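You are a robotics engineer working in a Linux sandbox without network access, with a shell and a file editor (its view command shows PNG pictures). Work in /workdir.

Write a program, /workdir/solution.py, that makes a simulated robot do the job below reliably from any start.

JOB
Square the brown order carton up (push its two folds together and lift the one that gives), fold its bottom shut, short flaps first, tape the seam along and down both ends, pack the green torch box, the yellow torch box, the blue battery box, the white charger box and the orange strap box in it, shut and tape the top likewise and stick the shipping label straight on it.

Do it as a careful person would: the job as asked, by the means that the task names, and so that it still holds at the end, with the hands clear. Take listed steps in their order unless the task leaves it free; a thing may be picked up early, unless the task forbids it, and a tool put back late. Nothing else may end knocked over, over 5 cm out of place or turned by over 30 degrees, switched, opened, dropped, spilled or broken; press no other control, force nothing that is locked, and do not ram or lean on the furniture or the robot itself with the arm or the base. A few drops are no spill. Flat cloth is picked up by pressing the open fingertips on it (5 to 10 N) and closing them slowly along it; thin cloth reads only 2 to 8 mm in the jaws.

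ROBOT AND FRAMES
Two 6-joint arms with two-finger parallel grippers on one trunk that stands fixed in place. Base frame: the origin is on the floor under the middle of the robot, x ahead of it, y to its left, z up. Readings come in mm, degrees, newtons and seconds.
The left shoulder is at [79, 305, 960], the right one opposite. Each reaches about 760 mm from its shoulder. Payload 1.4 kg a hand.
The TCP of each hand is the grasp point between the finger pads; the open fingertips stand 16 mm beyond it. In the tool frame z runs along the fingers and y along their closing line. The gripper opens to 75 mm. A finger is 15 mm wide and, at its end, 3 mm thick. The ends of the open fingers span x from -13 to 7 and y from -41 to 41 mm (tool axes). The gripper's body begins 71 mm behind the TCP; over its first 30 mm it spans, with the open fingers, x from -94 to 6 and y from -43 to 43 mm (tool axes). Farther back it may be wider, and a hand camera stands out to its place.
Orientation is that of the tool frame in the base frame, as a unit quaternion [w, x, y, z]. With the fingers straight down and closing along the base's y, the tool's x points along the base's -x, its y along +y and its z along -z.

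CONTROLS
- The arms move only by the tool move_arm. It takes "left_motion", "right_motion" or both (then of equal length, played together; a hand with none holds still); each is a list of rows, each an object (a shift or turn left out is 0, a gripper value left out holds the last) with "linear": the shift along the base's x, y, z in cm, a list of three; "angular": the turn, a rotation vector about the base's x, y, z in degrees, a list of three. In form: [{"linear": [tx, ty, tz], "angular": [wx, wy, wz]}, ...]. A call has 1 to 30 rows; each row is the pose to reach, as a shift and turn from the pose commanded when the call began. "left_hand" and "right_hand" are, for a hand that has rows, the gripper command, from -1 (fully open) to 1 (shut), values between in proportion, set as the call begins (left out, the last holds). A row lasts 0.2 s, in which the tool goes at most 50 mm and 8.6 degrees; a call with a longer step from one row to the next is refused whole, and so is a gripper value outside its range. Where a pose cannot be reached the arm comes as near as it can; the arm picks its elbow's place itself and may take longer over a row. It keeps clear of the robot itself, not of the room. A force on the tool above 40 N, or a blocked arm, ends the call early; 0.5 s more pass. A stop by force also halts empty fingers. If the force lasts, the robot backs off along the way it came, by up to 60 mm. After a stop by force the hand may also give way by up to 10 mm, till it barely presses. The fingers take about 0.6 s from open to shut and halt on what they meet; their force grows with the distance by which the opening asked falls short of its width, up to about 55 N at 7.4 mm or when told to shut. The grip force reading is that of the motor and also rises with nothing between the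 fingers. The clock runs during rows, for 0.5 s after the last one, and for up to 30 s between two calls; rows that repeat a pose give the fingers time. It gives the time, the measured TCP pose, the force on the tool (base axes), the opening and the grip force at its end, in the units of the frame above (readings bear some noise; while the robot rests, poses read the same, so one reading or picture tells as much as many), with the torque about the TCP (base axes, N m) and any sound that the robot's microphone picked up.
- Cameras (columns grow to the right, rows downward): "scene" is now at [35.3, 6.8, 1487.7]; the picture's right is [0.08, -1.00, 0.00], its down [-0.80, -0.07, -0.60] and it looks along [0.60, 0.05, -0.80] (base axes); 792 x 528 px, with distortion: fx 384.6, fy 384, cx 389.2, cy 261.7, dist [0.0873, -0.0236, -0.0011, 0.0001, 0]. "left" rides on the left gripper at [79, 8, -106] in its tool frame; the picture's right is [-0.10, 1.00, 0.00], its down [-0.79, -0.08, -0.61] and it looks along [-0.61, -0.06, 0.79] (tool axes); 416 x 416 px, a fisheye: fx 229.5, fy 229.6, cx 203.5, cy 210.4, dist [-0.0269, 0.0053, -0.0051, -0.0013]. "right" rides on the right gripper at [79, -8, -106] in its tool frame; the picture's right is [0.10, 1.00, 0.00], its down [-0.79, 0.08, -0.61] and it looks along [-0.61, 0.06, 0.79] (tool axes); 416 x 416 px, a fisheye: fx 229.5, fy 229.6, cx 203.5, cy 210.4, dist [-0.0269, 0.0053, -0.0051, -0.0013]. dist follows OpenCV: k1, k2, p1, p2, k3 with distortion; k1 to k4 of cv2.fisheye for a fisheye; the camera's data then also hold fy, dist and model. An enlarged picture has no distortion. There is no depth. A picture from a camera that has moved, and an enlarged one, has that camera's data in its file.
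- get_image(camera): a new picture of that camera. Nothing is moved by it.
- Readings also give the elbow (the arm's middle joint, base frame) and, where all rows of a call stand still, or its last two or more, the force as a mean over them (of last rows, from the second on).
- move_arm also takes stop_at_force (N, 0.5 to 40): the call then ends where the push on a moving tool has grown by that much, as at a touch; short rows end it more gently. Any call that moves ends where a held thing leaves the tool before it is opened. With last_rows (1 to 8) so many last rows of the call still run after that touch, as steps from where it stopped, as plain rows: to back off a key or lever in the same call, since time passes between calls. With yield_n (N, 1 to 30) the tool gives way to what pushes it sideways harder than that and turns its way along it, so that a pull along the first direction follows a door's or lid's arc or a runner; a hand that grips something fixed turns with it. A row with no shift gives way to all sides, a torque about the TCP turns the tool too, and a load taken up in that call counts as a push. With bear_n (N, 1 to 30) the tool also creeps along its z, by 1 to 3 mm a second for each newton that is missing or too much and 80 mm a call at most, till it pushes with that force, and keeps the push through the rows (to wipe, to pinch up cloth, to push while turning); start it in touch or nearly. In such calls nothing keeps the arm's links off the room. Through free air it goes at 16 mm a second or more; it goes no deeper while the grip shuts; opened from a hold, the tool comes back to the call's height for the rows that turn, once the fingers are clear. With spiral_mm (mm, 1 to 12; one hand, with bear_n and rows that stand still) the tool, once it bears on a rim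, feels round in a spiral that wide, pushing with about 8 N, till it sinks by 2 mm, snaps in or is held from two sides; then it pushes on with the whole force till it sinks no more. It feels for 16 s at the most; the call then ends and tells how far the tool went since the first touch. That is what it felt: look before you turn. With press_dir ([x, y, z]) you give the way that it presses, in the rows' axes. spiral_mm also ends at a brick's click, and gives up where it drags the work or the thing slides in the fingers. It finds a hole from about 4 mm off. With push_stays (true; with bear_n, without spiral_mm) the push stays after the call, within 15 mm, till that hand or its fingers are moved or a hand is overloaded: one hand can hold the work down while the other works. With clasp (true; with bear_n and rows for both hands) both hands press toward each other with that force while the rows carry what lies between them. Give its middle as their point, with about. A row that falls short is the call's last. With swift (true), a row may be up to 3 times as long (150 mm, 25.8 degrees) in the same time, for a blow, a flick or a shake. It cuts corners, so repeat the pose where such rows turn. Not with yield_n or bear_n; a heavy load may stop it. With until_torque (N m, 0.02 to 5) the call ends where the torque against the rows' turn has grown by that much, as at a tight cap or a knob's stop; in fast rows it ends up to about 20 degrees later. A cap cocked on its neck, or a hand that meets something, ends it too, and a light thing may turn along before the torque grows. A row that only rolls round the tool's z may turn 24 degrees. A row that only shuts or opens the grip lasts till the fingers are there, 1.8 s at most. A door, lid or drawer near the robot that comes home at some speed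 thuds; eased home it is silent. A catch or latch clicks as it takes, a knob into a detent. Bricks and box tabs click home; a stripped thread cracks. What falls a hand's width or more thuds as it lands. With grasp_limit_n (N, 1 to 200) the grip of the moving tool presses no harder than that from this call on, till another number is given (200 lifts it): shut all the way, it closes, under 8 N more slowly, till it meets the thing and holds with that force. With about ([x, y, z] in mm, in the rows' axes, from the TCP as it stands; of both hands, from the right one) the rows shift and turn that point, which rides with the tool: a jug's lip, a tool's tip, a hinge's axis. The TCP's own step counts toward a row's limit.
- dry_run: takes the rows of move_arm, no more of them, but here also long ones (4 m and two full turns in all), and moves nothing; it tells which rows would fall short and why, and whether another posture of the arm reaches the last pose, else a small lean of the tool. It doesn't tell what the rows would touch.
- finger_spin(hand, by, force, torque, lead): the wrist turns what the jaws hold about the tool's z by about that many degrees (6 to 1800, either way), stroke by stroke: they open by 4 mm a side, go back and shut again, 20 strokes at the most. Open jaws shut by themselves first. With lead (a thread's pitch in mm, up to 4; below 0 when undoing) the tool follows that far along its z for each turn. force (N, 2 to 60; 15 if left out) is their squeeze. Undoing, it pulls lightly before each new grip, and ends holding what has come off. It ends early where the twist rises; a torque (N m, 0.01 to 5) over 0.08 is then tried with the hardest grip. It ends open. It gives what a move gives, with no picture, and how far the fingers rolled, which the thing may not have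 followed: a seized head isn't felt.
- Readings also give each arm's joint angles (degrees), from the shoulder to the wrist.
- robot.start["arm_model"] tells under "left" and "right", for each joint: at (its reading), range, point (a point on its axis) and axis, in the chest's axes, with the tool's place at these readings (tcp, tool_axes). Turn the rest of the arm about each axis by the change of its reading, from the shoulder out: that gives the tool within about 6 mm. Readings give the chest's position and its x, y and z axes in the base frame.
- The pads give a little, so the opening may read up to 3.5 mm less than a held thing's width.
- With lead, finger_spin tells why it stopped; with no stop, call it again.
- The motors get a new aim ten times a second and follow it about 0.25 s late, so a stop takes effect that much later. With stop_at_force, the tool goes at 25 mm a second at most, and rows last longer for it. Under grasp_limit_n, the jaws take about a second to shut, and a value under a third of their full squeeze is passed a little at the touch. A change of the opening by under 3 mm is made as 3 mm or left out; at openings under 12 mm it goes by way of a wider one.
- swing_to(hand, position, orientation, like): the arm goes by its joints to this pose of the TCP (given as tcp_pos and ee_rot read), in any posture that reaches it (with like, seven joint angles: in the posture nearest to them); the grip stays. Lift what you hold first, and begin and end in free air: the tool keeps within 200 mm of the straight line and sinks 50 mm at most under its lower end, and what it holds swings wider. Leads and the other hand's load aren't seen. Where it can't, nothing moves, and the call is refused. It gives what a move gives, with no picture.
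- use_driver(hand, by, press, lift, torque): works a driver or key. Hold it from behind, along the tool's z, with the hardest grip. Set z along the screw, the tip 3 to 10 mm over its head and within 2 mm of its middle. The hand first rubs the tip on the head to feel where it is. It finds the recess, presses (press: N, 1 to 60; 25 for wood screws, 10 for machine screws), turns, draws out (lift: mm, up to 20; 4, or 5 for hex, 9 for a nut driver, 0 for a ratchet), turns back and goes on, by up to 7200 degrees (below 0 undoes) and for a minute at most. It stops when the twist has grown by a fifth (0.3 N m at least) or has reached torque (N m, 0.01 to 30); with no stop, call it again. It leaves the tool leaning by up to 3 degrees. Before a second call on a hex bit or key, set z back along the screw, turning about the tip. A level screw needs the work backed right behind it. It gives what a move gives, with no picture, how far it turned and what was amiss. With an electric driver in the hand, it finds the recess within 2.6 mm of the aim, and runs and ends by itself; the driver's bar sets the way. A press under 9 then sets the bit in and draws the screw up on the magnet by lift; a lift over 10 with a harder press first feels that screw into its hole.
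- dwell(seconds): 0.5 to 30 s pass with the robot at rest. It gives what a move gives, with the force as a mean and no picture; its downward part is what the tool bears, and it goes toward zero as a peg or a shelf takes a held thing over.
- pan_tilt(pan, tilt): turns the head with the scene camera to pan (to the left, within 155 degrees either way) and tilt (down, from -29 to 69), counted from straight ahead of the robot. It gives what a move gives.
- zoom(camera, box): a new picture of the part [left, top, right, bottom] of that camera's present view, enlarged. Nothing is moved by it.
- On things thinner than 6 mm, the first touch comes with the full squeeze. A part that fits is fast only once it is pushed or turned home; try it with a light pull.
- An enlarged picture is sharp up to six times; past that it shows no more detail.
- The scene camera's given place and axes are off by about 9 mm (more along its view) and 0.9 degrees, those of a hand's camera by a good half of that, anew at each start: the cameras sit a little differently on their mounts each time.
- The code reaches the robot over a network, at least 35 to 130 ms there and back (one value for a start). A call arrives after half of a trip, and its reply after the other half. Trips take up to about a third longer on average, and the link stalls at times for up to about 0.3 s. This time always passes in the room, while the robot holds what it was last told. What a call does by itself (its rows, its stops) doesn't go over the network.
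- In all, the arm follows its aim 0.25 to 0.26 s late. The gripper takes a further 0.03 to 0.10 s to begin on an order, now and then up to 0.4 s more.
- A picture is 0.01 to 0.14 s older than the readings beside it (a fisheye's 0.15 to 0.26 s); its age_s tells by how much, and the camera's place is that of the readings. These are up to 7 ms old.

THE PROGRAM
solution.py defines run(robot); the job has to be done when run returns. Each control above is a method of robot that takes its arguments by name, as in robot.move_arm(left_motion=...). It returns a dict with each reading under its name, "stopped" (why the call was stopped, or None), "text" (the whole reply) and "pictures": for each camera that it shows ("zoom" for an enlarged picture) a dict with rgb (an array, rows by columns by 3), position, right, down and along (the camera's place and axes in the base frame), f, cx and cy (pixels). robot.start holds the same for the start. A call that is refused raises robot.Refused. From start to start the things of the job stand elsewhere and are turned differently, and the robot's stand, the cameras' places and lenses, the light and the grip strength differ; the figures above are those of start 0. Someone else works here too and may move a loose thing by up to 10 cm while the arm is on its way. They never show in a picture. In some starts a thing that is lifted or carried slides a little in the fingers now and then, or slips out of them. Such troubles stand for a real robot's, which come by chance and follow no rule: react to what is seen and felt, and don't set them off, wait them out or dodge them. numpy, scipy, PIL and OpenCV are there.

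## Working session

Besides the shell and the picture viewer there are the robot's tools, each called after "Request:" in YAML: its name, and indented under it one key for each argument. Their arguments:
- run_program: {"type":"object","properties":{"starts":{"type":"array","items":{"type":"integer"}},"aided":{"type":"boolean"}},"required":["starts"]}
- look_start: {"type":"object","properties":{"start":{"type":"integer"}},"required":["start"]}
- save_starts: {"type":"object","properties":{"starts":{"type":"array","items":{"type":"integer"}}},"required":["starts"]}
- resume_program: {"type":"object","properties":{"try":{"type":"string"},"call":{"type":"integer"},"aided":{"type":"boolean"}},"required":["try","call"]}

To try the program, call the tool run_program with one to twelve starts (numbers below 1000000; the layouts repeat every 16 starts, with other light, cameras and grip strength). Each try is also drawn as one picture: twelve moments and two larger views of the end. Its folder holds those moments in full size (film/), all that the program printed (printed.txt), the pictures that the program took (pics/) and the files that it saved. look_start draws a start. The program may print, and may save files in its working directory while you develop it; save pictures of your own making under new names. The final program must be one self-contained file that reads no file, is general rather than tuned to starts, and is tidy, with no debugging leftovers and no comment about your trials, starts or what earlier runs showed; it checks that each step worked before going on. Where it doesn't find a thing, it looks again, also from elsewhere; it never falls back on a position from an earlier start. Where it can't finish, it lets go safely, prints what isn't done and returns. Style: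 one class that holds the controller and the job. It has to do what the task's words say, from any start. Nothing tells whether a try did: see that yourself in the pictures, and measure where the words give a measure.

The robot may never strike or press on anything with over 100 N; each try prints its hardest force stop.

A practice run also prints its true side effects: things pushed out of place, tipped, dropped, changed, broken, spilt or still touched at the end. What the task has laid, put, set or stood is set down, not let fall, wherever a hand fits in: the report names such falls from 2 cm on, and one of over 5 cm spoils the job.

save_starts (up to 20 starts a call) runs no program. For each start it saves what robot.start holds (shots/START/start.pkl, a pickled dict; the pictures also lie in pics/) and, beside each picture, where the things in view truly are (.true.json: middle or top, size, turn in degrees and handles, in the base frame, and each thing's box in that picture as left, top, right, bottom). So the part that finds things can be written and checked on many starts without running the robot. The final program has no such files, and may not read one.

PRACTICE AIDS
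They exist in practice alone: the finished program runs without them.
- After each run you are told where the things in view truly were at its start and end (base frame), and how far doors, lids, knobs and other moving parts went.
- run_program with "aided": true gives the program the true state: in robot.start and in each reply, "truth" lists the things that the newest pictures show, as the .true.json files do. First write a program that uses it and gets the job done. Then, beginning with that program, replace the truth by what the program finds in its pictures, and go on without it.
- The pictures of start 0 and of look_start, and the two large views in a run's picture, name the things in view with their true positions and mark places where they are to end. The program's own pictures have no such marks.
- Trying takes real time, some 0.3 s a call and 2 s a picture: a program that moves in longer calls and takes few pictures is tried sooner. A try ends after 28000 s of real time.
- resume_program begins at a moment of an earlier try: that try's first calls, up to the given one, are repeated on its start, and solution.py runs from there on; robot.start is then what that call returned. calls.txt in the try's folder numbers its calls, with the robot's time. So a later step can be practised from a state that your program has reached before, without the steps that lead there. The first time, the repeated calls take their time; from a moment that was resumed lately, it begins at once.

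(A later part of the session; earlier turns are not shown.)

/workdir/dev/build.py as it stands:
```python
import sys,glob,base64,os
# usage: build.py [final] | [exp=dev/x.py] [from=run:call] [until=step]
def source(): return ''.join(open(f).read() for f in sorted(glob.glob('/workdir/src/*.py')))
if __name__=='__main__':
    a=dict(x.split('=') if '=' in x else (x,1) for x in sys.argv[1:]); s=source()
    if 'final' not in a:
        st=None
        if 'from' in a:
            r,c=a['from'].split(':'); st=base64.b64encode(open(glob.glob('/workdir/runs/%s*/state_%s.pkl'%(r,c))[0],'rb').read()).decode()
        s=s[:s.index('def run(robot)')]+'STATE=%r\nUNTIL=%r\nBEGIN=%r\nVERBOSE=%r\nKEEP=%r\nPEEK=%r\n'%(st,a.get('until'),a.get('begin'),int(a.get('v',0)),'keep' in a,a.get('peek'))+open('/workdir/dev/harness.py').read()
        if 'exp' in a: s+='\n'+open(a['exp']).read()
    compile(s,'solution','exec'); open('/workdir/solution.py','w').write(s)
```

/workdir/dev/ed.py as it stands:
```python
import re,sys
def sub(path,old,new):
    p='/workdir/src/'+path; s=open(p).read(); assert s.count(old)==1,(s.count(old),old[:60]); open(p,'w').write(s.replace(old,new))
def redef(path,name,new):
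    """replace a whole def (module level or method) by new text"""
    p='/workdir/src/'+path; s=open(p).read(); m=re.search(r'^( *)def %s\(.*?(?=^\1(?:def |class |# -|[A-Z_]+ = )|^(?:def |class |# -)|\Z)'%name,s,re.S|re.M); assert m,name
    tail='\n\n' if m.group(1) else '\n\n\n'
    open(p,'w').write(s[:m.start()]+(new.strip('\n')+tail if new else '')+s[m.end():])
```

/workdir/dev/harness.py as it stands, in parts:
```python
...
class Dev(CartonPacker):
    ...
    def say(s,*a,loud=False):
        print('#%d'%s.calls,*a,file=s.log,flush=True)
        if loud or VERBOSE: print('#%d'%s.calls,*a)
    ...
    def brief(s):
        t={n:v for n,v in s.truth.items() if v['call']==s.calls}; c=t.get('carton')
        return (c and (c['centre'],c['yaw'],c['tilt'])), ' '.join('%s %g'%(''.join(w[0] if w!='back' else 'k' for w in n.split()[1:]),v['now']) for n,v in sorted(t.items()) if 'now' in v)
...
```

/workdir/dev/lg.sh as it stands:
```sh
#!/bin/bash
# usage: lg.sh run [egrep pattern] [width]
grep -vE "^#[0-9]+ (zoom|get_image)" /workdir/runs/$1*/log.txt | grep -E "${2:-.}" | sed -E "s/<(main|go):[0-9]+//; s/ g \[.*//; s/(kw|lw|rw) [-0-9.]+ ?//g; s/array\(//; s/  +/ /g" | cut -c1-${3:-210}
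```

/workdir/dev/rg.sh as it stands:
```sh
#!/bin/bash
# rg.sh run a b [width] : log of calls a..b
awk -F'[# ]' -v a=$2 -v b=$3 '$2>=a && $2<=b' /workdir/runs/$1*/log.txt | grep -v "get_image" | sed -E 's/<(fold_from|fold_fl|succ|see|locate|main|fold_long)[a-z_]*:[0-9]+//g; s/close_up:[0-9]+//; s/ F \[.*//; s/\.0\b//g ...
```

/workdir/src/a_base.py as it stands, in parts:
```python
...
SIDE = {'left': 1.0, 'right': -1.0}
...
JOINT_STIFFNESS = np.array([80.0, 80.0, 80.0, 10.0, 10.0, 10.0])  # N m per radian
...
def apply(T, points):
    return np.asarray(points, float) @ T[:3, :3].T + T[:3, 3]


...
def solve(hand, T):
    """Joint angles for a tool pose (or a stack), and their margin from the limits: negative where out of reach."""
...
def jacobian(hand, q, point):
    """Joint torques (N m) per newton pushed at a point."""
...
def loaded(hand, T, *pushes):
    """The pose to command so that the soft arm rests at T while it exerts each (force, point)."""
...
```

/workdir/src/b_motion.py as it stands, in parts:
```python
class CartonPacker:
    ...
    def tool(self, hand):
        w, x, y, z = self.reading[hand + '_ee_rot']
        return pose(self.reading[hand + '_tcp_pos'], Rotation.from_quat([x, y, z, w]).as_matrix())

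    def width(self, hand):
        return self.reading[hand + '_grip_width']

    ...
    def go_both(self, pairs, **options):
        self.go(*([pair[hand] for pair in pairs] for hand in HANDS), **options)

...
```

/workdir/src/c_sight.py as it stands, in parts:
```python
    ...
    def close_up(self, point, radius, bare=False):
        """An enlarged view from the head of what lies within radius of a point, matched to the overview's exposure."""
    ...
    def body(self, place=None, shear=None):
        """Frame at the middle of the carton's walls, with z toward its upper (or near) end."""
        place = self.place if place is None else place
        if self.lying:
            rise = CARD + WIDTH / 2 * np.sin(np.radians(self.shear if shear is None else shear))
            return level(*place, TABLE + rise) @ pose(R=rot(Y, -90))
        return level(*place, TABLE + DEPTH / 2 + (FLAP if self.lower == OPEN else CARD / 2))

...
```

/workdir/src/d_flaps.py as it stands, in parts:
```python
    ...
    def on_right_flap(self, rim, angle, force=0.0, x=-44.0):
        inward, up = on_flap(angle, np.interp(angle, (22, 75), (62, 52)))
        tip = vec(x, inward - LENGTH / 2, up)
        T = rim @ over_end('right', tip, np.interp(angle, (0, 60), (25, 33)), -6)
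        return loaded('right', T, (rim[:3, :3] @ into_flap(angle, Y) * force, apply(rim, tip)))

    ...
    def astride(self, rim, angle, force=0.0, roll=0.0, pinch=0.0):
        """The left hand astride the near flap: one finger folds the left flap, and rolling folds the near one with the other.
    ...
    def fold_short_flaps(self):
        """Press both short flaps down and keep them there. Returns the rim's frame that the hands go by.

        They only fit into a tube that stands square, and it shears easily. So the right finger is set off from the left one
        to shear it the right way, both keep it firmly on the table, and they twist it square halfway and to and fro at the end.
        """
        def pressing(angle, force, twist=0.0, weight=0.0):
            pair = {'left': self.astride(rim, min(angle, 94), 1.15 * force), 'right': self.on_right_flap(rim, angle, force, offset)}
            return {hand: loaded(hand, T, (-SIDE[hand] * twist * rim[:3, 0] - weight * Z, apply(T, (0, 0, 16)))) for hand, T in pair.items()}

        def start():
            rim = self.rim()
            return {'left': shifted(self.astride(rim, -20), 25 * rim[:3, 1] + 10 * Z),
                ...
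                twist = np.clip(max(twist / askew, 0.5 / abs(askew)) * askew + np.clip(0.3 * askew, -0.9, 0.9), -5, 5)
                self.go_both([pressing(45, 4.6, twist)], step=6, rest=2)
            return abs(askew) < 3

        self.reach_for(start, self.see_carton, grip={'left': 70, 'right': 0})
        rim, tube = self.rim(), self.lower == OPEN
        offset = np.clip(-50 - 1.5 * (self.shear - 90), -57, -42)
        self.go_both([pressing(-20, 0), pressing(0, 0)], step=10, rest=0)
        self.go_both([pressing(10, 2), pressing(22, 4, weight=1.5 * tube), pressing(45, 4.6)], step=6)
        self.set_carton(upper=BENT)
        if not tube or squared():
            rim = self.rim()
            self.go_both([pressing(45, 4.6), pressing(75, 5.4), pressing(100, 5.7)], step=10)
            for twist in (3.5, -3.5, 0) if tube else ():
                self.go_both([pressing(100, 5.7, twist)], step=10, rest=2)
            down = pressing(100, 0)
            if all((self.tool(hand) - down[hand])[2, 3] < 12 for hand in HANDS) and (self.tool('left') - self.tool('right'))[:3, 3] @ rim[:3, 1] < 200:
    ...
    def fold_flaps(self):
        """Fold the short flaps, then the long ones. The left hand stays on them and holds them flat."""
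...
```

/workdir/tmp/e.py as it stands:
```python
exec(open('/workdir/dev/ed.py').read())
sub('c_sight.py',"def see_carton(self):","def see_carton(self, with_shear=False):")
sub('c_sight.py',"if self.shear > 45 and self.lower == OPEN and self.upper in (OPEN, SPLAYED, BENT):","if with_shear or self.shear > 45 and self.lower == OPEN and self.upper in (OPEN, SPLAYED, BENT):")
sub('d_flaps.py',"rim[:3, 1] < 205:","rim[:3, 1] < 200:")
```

```bash
cd /workdir; for r in 138_start48 138_start58 136_start16 137_start26 138_start52; do echo $r; bash dev/lg.sh $r 'see_carton|STEP 4' 120 | grep -B1 -A4 'STEP 4' | head -6; done; cat > dev/e93.py <<'E'
def main(c):
    try: c.fold_flaps()
    finally: c.say(c.brief(),loud=True)
E
python3 dev/build.py exp=dev/e93.py from=138_start51:83
```

```text
138_start48
#81 see_carton [384.6 -4.9 4.3] 85.3 ('err', [-0.4, -2.9, 1.8]), 1.2, 86.0)
#81 STEP 4 fold the bottom shut t=138
#82 see_carton [384.7 -4.7 4.3] 85.3 ('err', [-0.3, -2.7, 1.8]), 1.2, 86.0)
#85 see_carton [384.7 -4.2 4.3] 85.3 ('err', [-0.3, -2.2, 1.8]), 1.1, 86.0)
#90 see_carton [415.5 -3.5 0.8] 91.2 ('err', [-1. , -1.5, 1.2]), 0.1, 90.8)
#93 see_carton [417.9 -4.5 1.2] 89.7 ('err', [ 1.4, -2.5, 1.2]), 0.5, 90.8)
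138_start58
#81 see_carton [388.5 37.1 -3.5] 94.1 ('err', [1. , 0.1, 1.2]), -2.4, 92.5)
#81 STEP 4 fold the bottom shut t=145
#82 see_carton [388.2 37. -3.2] 94.1 ('err', [0.7, 0. , 1.2]), -2.0, 92.5)
#85 see_carton [389. 36.7 -3.6] 94.1 ('err', [ 1.5, -0.3, 1.2]), -2.4, 92.5)
#90 see_carton [419.6 21.9 6.8] 83.1 ('err', [ 2.6, -1.1, -0.8]), -0.0, 83.4)
#93 see_carton [421.2 21.4 7.1] 82.8 ('err', [ 4.2, -1.6, -0.8]), 0.3, 83.4)
136_start16
#81 see_carton [384. -3.9 4.6] 84.6 ('err', [-1.5, -1.4, 1.8]), 0.8, 85.3)
#81 STEP 4 fold the bottom shut t=145
#84 see_carton [384.1 -3.6 5.3] 84.5 ('err', [-1.4, -1.1, 1.8]), 1.4, 85.3)
#89 see_carton [418.6 -4.3 2. ] 89.7 ('err', [-0.9, -0.8, -0.8]), -0.0, 89.6)
#92 see_carton [419.8 -5. 2.4] 88.7 ('err', [ 0.3, -1.5, -0.8]), 0.4, 89.6)
#95 see_carton [419.6 -2.5 2.3] 88.9 ('err', [ 0.6, -1.5, -0.8]), 0.1, 89.6)
137_start26
#81 see_carton [388.2 37.6 -3.6] 95.5 ('err', [-0.3, 0.6, 1.2]), -2.0, 94.0)
#81 STEP 4 fold the bottom shut t=136
#84 see_carton [388.7 37.6 -4.1] 95.7 ('err', [0.2, 0.6, 1.2]), -2.5, 94.0)
#89 see_carton [419.2 30.5 7.5] 83.1 ('err', [ 1.2, -0.5, -0.8]), 0.2, 83.2)
#92 see_carton [420. 29.8 7.5] 82.6 ('err', [ 2. , -1.2, -0.8]), 0.3, 83.2)
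#95 see_carton [422.6 33.2 9.7] 82.6 ('err', [ 2.1, -0.8, -0.8]), 0.3, 83.2)
138_start52
#81 see_carton [391.7 0. 0.2] 86.4 ('err', [ 2.7, -1. , -0.8]), -0.2, 86.4)
#81 STEP 4 fold the bottom shut t=140
#82 see_carton [391. 0.2 0.3] 86.5 ('err', [ 2. , -0.8, -0.8]), -0.1, 86.4)
#85 see_carton [391.4 0.2 0.3] 86.5 ('err', [ 2.4, -0.8, -0.8]), -0.2, 86.4)
#90 see_carton [413.6 -0.3 2.2] 83.3 ('err', [ 1.6, -0.8, -0.8]), -0.1, 83.5)
#93 see_carton [413.8 -1.4 2.3] 82.9 ('err', [ 1.8, -1.9, -0.8]), 0.0, 83.5)
```

Request:
resume_program:
  try: "138_start51"
  call: 83
  aided: true

```text
start 51: the program ran to its end; ended at 198 s after 24 calls; force stops 0; side effects: none; picture: runs/145_start51/film.png
truly, at the start (base frame, mm): green torch box middle [641.0, 411.0, 776.0], turned -104.0 degrees; brown order carton inside top [487.0, 130.0, 833.0], turned -90.0 degrees; yellow torch box middle [554.0, 433.0, 776.0], turned -104.0 degrees; blue battery box middle [489.0, 503.0, 759.0], turned -104.0 degrees; white charger box middle [464.0, 402.0, 765.0], turned -104.0 degrees; orange strap box middle [408.0, 470.0, 760.0], turned -104.0 degrees; shipping label middle [625.0, -410.0, 823.0], turned -90.0 degrees; brown order carton back bottom flap middle [436.0, -50.0, 752.0], turned to 0.0 degrees (shut 90.0, open 0.0); brown order carton right bottom flap middle [440.0, -85.0, 745.0], turned to -0.0 degrees (shut 90.0, open 0.0); brown order carton front bottom flap middle [436.0, 130.0, 742.0], turned to 0.0 degrees (shut 90.0, open 0.0); brown order carton back wall middle [530.0, -50.0, 752.0], turned to 178.0 degrees (shut 90.0, open 0.0); brown order carton left bottom flap middle [439.0, 165.0, 749.0], turned to 0.0 degrees (shut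 90.0, open 0.0); brown order carton left wall middle [529.0, 165.0, 749.0], turned to 2.0 degrees (shut 90.0, open 0.0); brown order carton back top flap middle [623.0, -50.0, 752.0], turned to 0.0 degrees (shut 90.0, open 0.0); red tape gun middle [559.0, -254.0, 777.0], turned 0.0 degrees; order board middle [525.0, 440.0, 744.0], turned -104.0 degrees
truly, at the end (base frame, mm): brown order carton middle [328.0, 5.0, 879.0], turned -102.0 degrees; green torch box middle [641.0, 411.0, 776.0], turned -104.0 degrees; brown order carton inside top [418.0, -15.0, 921.0], turned -102.0 degrees; yellow torch box middle [554.0, 433.0, 776.0], turned -104.0 degrees; blue battery box middle [489.0, 503.0, 759.0], turned -104.0 degrees; white charger box middle [464.0, 402.0, 765.0], turned -104.0 degrees; orange strap box middle [408.0, 470.0, 760.0], turned -104.0 degrees; shipping label middle [625.0, -410.0, 823.0], turned -90.0 degrees; brown order carton right bottom flap middle [393.0, -111.0, 969.0], turned to 6.8 degrees (shut 90.0, open 0.0); brown order carton left bottom flap middle [446.0, 121.0, 968.0], turned to 14.0 degrees (shut 90.0, open 0.0); brown order carton right wall middle [393.0, -116.0, 879.0], turned to 104.4 degrees (shut 90.0, open 0.0); brown order carton left wall middle [446.0, 132.0, 879.0], turned to 104.4 degrees (shut 90.0, open 0.0); brown order carton front bottom flap middle [327.0, 5.0, 973.0], turned to -1.4 degrees (shut 90.0, open 0.0); brown order carton right top flap middle [393.0, -115.0, 789.0], turned to 1.3 degrees (shut 90.0, open 0.0); brown order carton left top flap middle [446.0, 131.0, 789.0], turned to 1.3 degrees (shut 90.0, open 0.0); brown order carton back bottom flap middle [514.0, 11.0, 973.0], turned to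 -2.9 degrees (shut 90.0, open 0.0)
truly, parts that move: brown order carton back bottom flap turns from 90 (shut) to 0 (open) degrees: 0 at the start, -15.2 to 0 on the way, -2.9 at the end; brown order carton right bottom flap turns from 90 (shut) to 0 (open) degrees: -0 at the start, -0 to 19.4 on the way, 6.8 at the end; brown order carton front bottom flap turns from 90 (shut) to 0 (open) degrees: 0 at the start, -12.3 to 0 on the way, -1.4 at the end; brown order carton back wall turns from 90 (shut) to 0 (open) degrees: 178 at the start, 45 to 178 on the way, 75.2 at the end; brown order carton left bottom flap turns from 90 (shut) to 0 (open) degrees: 0 at the start, 0 to 32.5 on the way, 14 at the end; brown order carton left wall turns from 90 (shut) to 0 (open) degrees: 2 at the start, 2 to 135 on the way, 104.4 at the end; brown order carton back top flap turns from 90 (shut) to 0 (open) degrees: 0 at the start, 0 to 0 on the way, -0 at the end; brown order carton front top flap turns from 90 (shut) to 0 (open) degrees: 0 at the start, -0.4 to 0.7 on the way, 0.7 at the end
#105 (([328.0, 5.0, 879.0], -102.0, 90), 'kbf -2.9 fbf -1.4 lbf 14 ltf 1.3 lw 104.4 rbf 6.8 rtf 1.3 rw 104.4')
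#105 FAILED RuntimeError('the short flaps do not go down') fold_short_flaps:1430<fold_from_open:1435<fold_flaps:1472<main:2214<run:2184
#105 END step 4 t=195 cpu=5
```

```bash
cd /workdir; bash dev/rg.sh 145_start51 84 106 220; python3 dev/picn.py 2 640 145_start51:101,103
```

```text
#84 zoom 286 5 874 -81 88 kbf -0 lbf -0 ltf 1.5 lw 75.8 rbf -0 rtf -0 
#84 see_carton 377.9 -6.1 10.2 74.5 err 0.4 -2.6 1.8 1.8 75.8
#85 travel:835<reach_for:1124 l p 345. 189.5 891.7 lag -0.1 0.1 -0.2
#86 travel:835<reach_for:1124 r p 413.4 -202.6 892. lag 1.8 1.5 -0.5
#87 zoom 286 5 874 -81 88 fbf 0 lbf -0 ltf 1.5 lw 75.8 rbf -0 rtf -0 
#87 see_carton 378.4 -5.9 9.9 74.7 err 0.9 -2.4 1.8 1.5 75.8
#88 carry_carton:1246<slide_carton:1262 l p 352.6 160.9 879.9 lag 7. -23.9 15.3
#88 carry_carton:1246<slide_carton:1262 r p 410.9 -173.1 880.4 lag -10.8 24.5 5. 
#89 carry_carton:1247<slide_carton:1262 l p 444. 168.7 883.6 lag -8.9 -25.6 2.6
#89 carry_carton:1247<slide_carton:1262 r p 444.5 -167.3 883.2 lag -4.9 24.5 2.3
#90 carry_carton:1248<slide_carton:1262 l p 444.9 170.1 881.2 lag -7.4 -11.9 -3.1
#90 carry_carton:1248<slide_carton:1262 r p 446.1 -168.7 880. lag -3.2 10.5 -2.2
#91 carry_carton:1249<slide_carton:1262 l p 436.7 198.5 883.7 lag 0. -0.1 2.8
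#91 carry_carton:1249<slide_carton:1262 r p 442.1 -197.3 883.7 lag 1.6 -1.1 2.8
#92 zoom 351 -6 879 -92 90 lbf -0 ltf 1.3 lw 95.9 rbf -0 rtf 1.3 
#92 see_carton 445.1 -1.9 -2.2 96.4 err 2.1 -1.4 -0.8 0.1 95.9
#93 travel:835<reach_for:1124 l p 514.7 43. 1063.6 lag -0.6 -1.8 -1.3
#94 travel:835<reach_for:1124 r p 375.1 14.5 1065.5 lag -0.2 1.2 -2.6
#95 zoom 351 -6 879 -92 90 kbf -0 fbf 0 ftf -0.4 lbf -0 lw 95.9 rbf -0 
#95 see_carton 446.3 -2.6 -2.3 95.4 err 3.3 -2.1 -0.8 -0.1 95.9
#96 spread_flaps:1382 l p 552.6 42. 1012.2 lag 25.6 13.2 -2.6
#96 spread_flaps:1382 r p 335.8 12.9 1007.8 lag -34.8 -10.7 -10.4
#97 spread_flaps:1383 l p 522.3 40.3 1054.2 lag -2. -1.8 9.5
#97 spread_flaps:1383 r p 371.3 17. 1064. lag 0.4 -0.1 0.1
#98 zoom 348 -4 879 -92 90 kbf -2.4 fbf -1.5 ftf 0.7 lbf -0 lw 91.9 rbf -0 
#98 see_carton 444.6 -6.2 -2.1 91.6 err 4.6 -1.7 -0.8 -0.3 91.9
#99 travel:835<reach_for:1124 l p 355. 172.2 992.6 lag 3.6 1.1 8.6
#100 travel:835<reach_for:1124 r p 394.5 -187.5 994.1 lag 0.6 -0.2 0.3
#101 zoom 348 -4 879 -92 90 kbf -2.4 fbf -1.5 lbf -0 ltf 1.3 lw 91.9 rbf -0 rtf 1.3 
#101 see_carton 443.4 -5.3 -1.9 92.3 err 3.4 -0.8 -0.8 -0.1 91.9
#102 fold_short_flaps:1416 l p 355.4 132.1 997.1 lag 0.1 -0.5 -0.6
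#102 fold_short_flaps:1416 r p 387. -147.3 997.8 lag -0.6 1.6 2.1
#103 fold_short_flaps:1417 l p 357.3 96.9 981.9 lag -11.9 -1.5 -18.2
#103 fold_short_flaps:1417 r p 392.4 -116.8 976.1 lag -8.7 18.9 0.6
#104 zoom 328 0 879 -101 90 kbf -7.5 fbf -3.3 lbf 32.5 lw 104.8 rbf 19.4 rtf 1.3 
#104 see_carton 422.9 4.7 -12.8 105.6 err 3.4 -0.8 -0.8 -1.6 104.8
#105 fold_short_flaps:1428 l p 370. 196.4 1000. lag 1.4 0.6 1.1
#105 fold_short_flaps:1428 r p 341. -165.3 993.8 lag -0.2 0.8 0.6
#105 328 5 879 -102 90 kbf -2.9 fbf -1.4 lbf 14 ltf 1.3 lw 104.4 rbf 6.8 rtf 1.3 
#105 FAILED RuntimeErrorthe short flaps do not go down fold_short_flaps:1430<run:2184
#105 END step 4 t=195 cpu=5
```

```bash
cd /workdir; cat tmp/sf.py; python3 tmp/sf.py runs/138_* runs/139* runs/14[0-5]* 2>&1 | cut -c1-230; sed -n '/^def on_flap/,/^def gun_/p' src/a_base.py | head -50; sed -n '/^def loaded/,/^def within/p' src/a_base.py
```

```text
import re,sys,glob,os
def f(l,k):
    m=re.search(r'\b'+k+r' (-?[\d.]+)',l); return float(m.group(1)) if m else None
for d in sys.argv[1:]:
  for run in sorted(glob.glob('/workdir/runs/%s*'%d)):
    if not os.path.exists(run+'/log.txt'): continue
    L=open(run+'/log.txt').read().split('\n'); st={}; prev=None; out=None; pos=None
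    for i,l in enumerate(L):
        if ' zoom ' in l:
            for k in 'kbf fbf lbf rbf lw'.split():
                if f(l,k) is not None: st[k]=f(l,k)
        if re.match(r'#\d+ see_carton',l):
            a=[float(x) for x in re.findall(r'-?\d+\.?\d*',l.split('see_carton')[1])]
            if out=='wait': 
                print(os.path.basename(run),'before',prev,'after',dict(st),'dy %.0f'%(a[1]-a[5]-pos[1]),'dx %.0f'%(a[0]-a[4]-pos[0]),lags); break
            pos=(a[0]-a[4],a[1]-a[5]) if len(a)>6 else None
        if 'fold_short_flaps' in l and 'travel' not in l and out is None and ' l ' in l.replace("'"," "):
            prev=dict(st); out='wait'; lags=[re.sub(r'\s+',' ',re.search(r'lag \[(.*?)\]',x).group(1)) for x in L[i:i+2]]
def on_flap(angle, reach, off=5.0):
    """How far inward and upward of its crease a point lies that is just off a flap's outer face."""
    sin, cos = np.sin(np.radians(angle)), np.cos(np.radians(angle))
    return reach * sin - off * cos, reach * cos + off * sin


def into_flap(angle, inward):
    return inward * np.cos(np.radians(angle)) - Z * np.sin(np.radians(angle))


def over_end(hand, tip, pitch, slew, roll=0.0, across=0.0):
    """A hand that points in over its end of the carton; tip lies `across` from its jaws' middle, toward the far side."""
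    side = SIDE[hand]
    return at_tip(tip, rot(Z, side * slew) @ rot(X, side * pitch) @ rot(Y, roll) @ frame(-side * Y, -Z), 5, side * across)


def gun_on_seam(y, z, lean, slew, tilt):
def loaded(hand, T, *pushes):
    """The pose to command so that the soft arm rests at T while it exerts each (force, point)."""
    q, margin = solve(hand, T)
    if margin < -5:
        return T
    torques = sum(jacobian(hand, q, point) @ force for force, point in pushes)
    return forward(hand, q + np.degrees(torques / JOINT_STIFFNESS))


def within_reach(hand, T, axis):
```

```bash
cd /workdir; cat > dev/sfl.py <<'E'
def est(c,h,tip):
    q=solve(h,c.tool(h))[0]; qa=solve(h,c.aim[h])[0]; tau=np.radians(qa-q)*JOINT_STIFFNESS
    J=jacobian(h,q,tip); w=1/np.array([3,3,3,.5,.5,.5]); return np.linalg.lstsq(J*w[:,None],tau*w,rcond=None)[0]
def rec(c,tag):
    c.close_up(c.body()[:3,3]+Z*60,300); t=c.truth; o=[]
    for h,n in (('left','left'),('right','right')):
        T=c.tool(h); tip=apply(T,(5,(c.width(h)/2+2)*(1 if h=='left' else 0),16)); w=t.get('carton %s wall'%n) ; f=t.get('carton %s bottom flap'%n)
        o+=[h[0],tip.round(),est(c,h,tip),f and f['call']==c.calls and (f['centre'][:2],f['now'])]
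    b=t.get('carton'); lw=[t[k]['now'] for k in t if k.endswith(('left wall','right wall')) and t[k]['call']==c.calls]
    c.say(tag,*o,'|',b['yaw'],lw[:1],loud=True)
E
cat dev/sfl.py > dev/e94.py; cat >> dev/e94.py <<'E'
def main(c):
    rim=c.rim(); offset=np.clip(-50 - 1.5 * (c.shear - 90), -57, -42)
    def pressing(angle, force, twist=0.0, weight=0.0):
        pair = {'left': c.astride(rim, min(angle, 94), 1.15 * force), 'right': c.on_right_flap(rim, angle, force, offset)}
        return {hand: loaded(hand, T, (-SIDE[hand] * twist * rim[:3, 0] - weight * Z, apply(T, (0, 0, 16)))) for hand, T in pair.items()}
    c.go_both([pressing(-20,0)],step=10); rec(c,'start')
    for st in ((0,0),(5,1),(10,2),(14,2.7,0,.5),(18,3.3,0,1),(22,4,0,1.5),(28,4.15,0,1.1),(34,4.3,0,.7),(40,4.45,0,.3),(45,4.6)):
        c.go_both([pressing(*st)],step=6,rest=0); rec(c,st[:2])
E
python3 dev/build.py exp=dev/e94.py from=145_start51:101
```

```text
(no output)
```

Request:
resume_program:
  try: "145_start51"
  call: 101
  aided: true

```text
start 51: the program ran to its end; ended at 202 s after 24 calls; force stops 0; side effects: od carton left bottom is still touched; od carton right bottom is still touched; picture: runs/146_start51/film.png
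truly, at the start (base frame, mm): green torch box middle [641.0, 411.0, 776.0], turned -104.0 degrees; brown order carton inside top [487.0, 130.0, 833.0], turned -90.0 degrees; yellow torch box middle [554.0, 433.0, 776.0], turned -104.0 degrees; blue battery box middle [489.0, 503.0, 759.0], turned -104.0 degrees; white charger box middle [464.0, 402.0, 765.0], turned -104.0 degrees; orange strap box middle [408.0, 470.0, 760.0], turned -104.0 degrees; shipping label middle [625.0, -410.0, 823.0], turned -90.0 degrees; brown order carton back bottom flap middle [436.0, -50.0, 752.0], turned to 0.0 degrees (shut 90.0, open 0.0); brown order carton right bottom flap middle [440.0, -85.0, 745.0], turned to -0.0 degrees (shut 90.0, open 0.0); brown order carton front bottom flap middle [436.0, 130.0, 742.0], turned to 0.0 degrees (shut 90.0, open 0.0); brown order carton back wall middle [530.0, -50.0, 752.0], turned to 178.0 degrees (shut 90.0, open 0.0); brown order carton left bottom flap middle [439.0, 165.0, 749.0], turned to 0.0 degrees (shut 90.0, open 0.0); brown order carton left wall middle [529.0, 165.0, 749.0], turned to 2.0 degrees (shut 90.0, open 0.0); brown order carton back top flap middle [623.0, -50.0, 752.0], turned to 0.0 degrees (shut 90.0, open 0.0); red tape gun middle [559.0, -254.0, 777.0], turned 0.0 degrees; order board middle [525.0, 440.0, 744.0], turned -104.0 degrees
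truly, at the end (base frame, mm): brown order carton middle [348.0, -3.0, 879.0], turned -92.0 degrees; green torch box middle [641.0, 411.0, 776.0], turned -104.0 degrees; brown order carton inside top [440.0, -5.0, 921.0], turned -92.0 degrees; yellow torch box middle [554.0, 433.0, 776.0], turned -104.0 degrees; blue battery box middle [489.0, 503.0, 759.0], turned -104.0 degrees; white charger box middle [464.0, 402.0, 765.0], turned -104.0 degrees; orange strap box middle [408.0, 470.0, 760.0], turned -104.0 degrees; shipping label middle [625.0, -410.0, 823.0], turned -90.0 degrees; brown order carton right bottom flap middle [436.0, -102.0, 960.0], turned to 36.5 degrees (shut 90.0, open 0.0); brown order carton front bottom flap middle [347.0, -3.0, 973.0], turned to -1.5 degrees (shut 90.0, open 0.0); brown order carton left bottom flap middle [444.0, 99.0, 961.0], turned to 33.3 degrees (shut 90.0, open 0.0); brown order carton right wall middle [436.0, -130.0, 879.0], turned to 91.5 degrees (shut 90.0, open 0.0); brown order carton left wall middle [444.0, 124.0, 879.0], turned to 91.5 degrees (shut 90.0, open 0.0); brown order carton back bottom flap middle [534.0, -3.0, 973.0], turned to -2.4 degrees (shut 90.0, open 0.0); brown order carton right top flap middle [436.0, -129.0, 789.0], turned to 1.3 degrees (shut 90.0, open 0.0); brown order carton back wall middle [532.0, -3.0, 879.0], turned to 88.5 degrees (shut 90.0, open 0.0)
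truly, parts that move: brown order carton back bottom flap turns from 90 (shut) to 0 (open) degrees: 0 at the start, -15.2 to 0 on the way, -2.4 at the end; brown order carton right bottom flap turns from 90 (shut) to 0 (open) degrees: -0 at the start, -0 to 36.5 on the way, 36.5 at the end; brown order carton front bottom flap turns from 90 (shut) to 0 (open) degrees: 0 at the start, -12.3 to 0 on the way, -1.5 at the end; brown order carton back wall turns from 90 (shut) to 0 (open) degrees: 178 at the start, 84.1 to 178 on the way, 88.5 at the end; brown order carton left bottom flap turns from 90 (shut) to 0 (open) degrees: 0 at the start, 0 to 33.3 on the way, 33.3 at the end; brown order carton left wall turns from 90 (shut) to 0 (open) degrees: 2 at the start, 2 to 95.9 on the way, 91.5 at the end; brown order carton back top flap turns from 90 (shut) to 0 (open) degrees: 0 at the start, 0 to 0 on the way, 0 at the end; brown order carton right wall turns from 90 (shut) to 0 (open) degrees: 75.8 at the start, 75.8 to 95.9 on the way, 91.5 at the end
#103 start l [396. 147. 983.] [ 0.1 -0.3 -0.3] ([444.0, 122.0], -0.0) r [ 385. -155.  982.] [-0.1  0.2  0.2] ([435.0, -131.0], -0.0) | -92.0 [91.9]
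#105 (0, 0) l [395. 129. 987.] [ 1.4 -2.4 -0.9] ([444.0, 123.0], -0.0) r [ 387. -135.  987.] [-0.1  0.1  0.3] ([435.0, -131.0], 0.6) | -92.0 [91.9]
#107 (5, 1) l [394. 121. 988.] [ 0.3 -1.5 -0.6] ([444.0, 121.0], 3.2) r [ 386. -129.  989.] [-0.3  1.  -0.4] ([435.0, -127.0], 3.7) | -92.0 [91.6]
#109 (10, 2) l [393. 116. 988.] [ 0.4 -3.  -1.1] ([443.0, 118.0], 6.8) r [ 385. -124.  988.] [ 0.3  2.4 -0.7] ([436.0, -124.0], 7.4) | -92.0 [91.5]
#111 (14, 2.7) l [393. 111. 987.] [ 0.6 -3.2 -1.5] ([443.0, 116.0], 10.1) r [ 386. -122.  986.] [ 0.4  3.7 -1.7] ([436.0, -122.0], 9.3) | -92.0 [91.6]
#113 (18, 3.3) l [393. 106. 986.] [ 0.5 -3.7 -2.1] ([443.0, 114.0], 12.8) r [ 387. -119.  982.] [ 0.2  4.  -1.4] ([436.0, -120.0], 12.7) | -92.0 [91.6]
#115 (22, 4) l [393. 103. 985.] [ 1.3 -5.6 -3.5] ([443.0, 112.0], 15.3) r [ 386. -116.  978.] [ 0.2  4.6 -2. ] ([436.0, -118.0], 15.2) | -92.0 [91.6]
#117 (28, 4.15) l [393.  96. 982.] [ 0.1 -3.7 -3.2] ([444.0, 107.0], 21.0) r [ 387. -112.  975.] [ 0.2  5.1 -2.3] ([436.0, -114.0], 20.5) | -92.0 [91.6]
#119 (34, 4.3) l [393.  92. 979.] [ 0.4 -4.2 -4.1] ([444.0, 105.0], 24.9) r [ 388. -107.  973.] [ 0.4  5.4 -2.9] ([436.0, -110.0], 25.2) | -92.0 [91.6]
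#121 (40, 4.45) l [393.  86. 976.] [-0.1 -3.1 -4.1] ([444.0, 101.0], 29.7) r [ 388. -101.  970.] [ 0.2  5.  -3.3] ([436.0, -106.0], 31.8) | -92.0 [91.6]
#123 (45, 4.6) l [394.  83. 973.] [ 0.2 -3.  -4.4] ([444.0, 99.0], 33.0) r [388. -98. 968.] [ 0.4  5.1 -3.8] ([436.0, -103.0], 36.5) | -92.0 [91.6]
#123 END step 4 t=199 cpu=1
```

```bash
cd /workdir; python3 - <<'E'
exec(open('dev/ed.py').read())
sub('d_flaps.py',"self.go_both([pressing(10, 2), pressing(22, 4, weight=1.5 * tube), pressing(45, 4.6)], step=6)","self.go_both([pressing(10, 2), pressing(22, 4, weight=1.5 * tube), pressing(45, 4.6)], step=1.5 if tube else 5)")
sub('d_flaps.py','''        They only fit into a tube that stands square, and it shears easily. So the right finger is set off from the left one
        to shear it the right way, both keep it firmly on the table, and they twist it square halfway and to and fro at the end.''','''        They only fit into a tube that stands square, and it shears easily. So the right finger is set off from the left one to shear
        it the right way, both push slowly and keep it firmly on the table, and they twist it square halfway and to and fro at the end.''')
E
python3 dev/build.py until=6
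```

```text
(no output)
```

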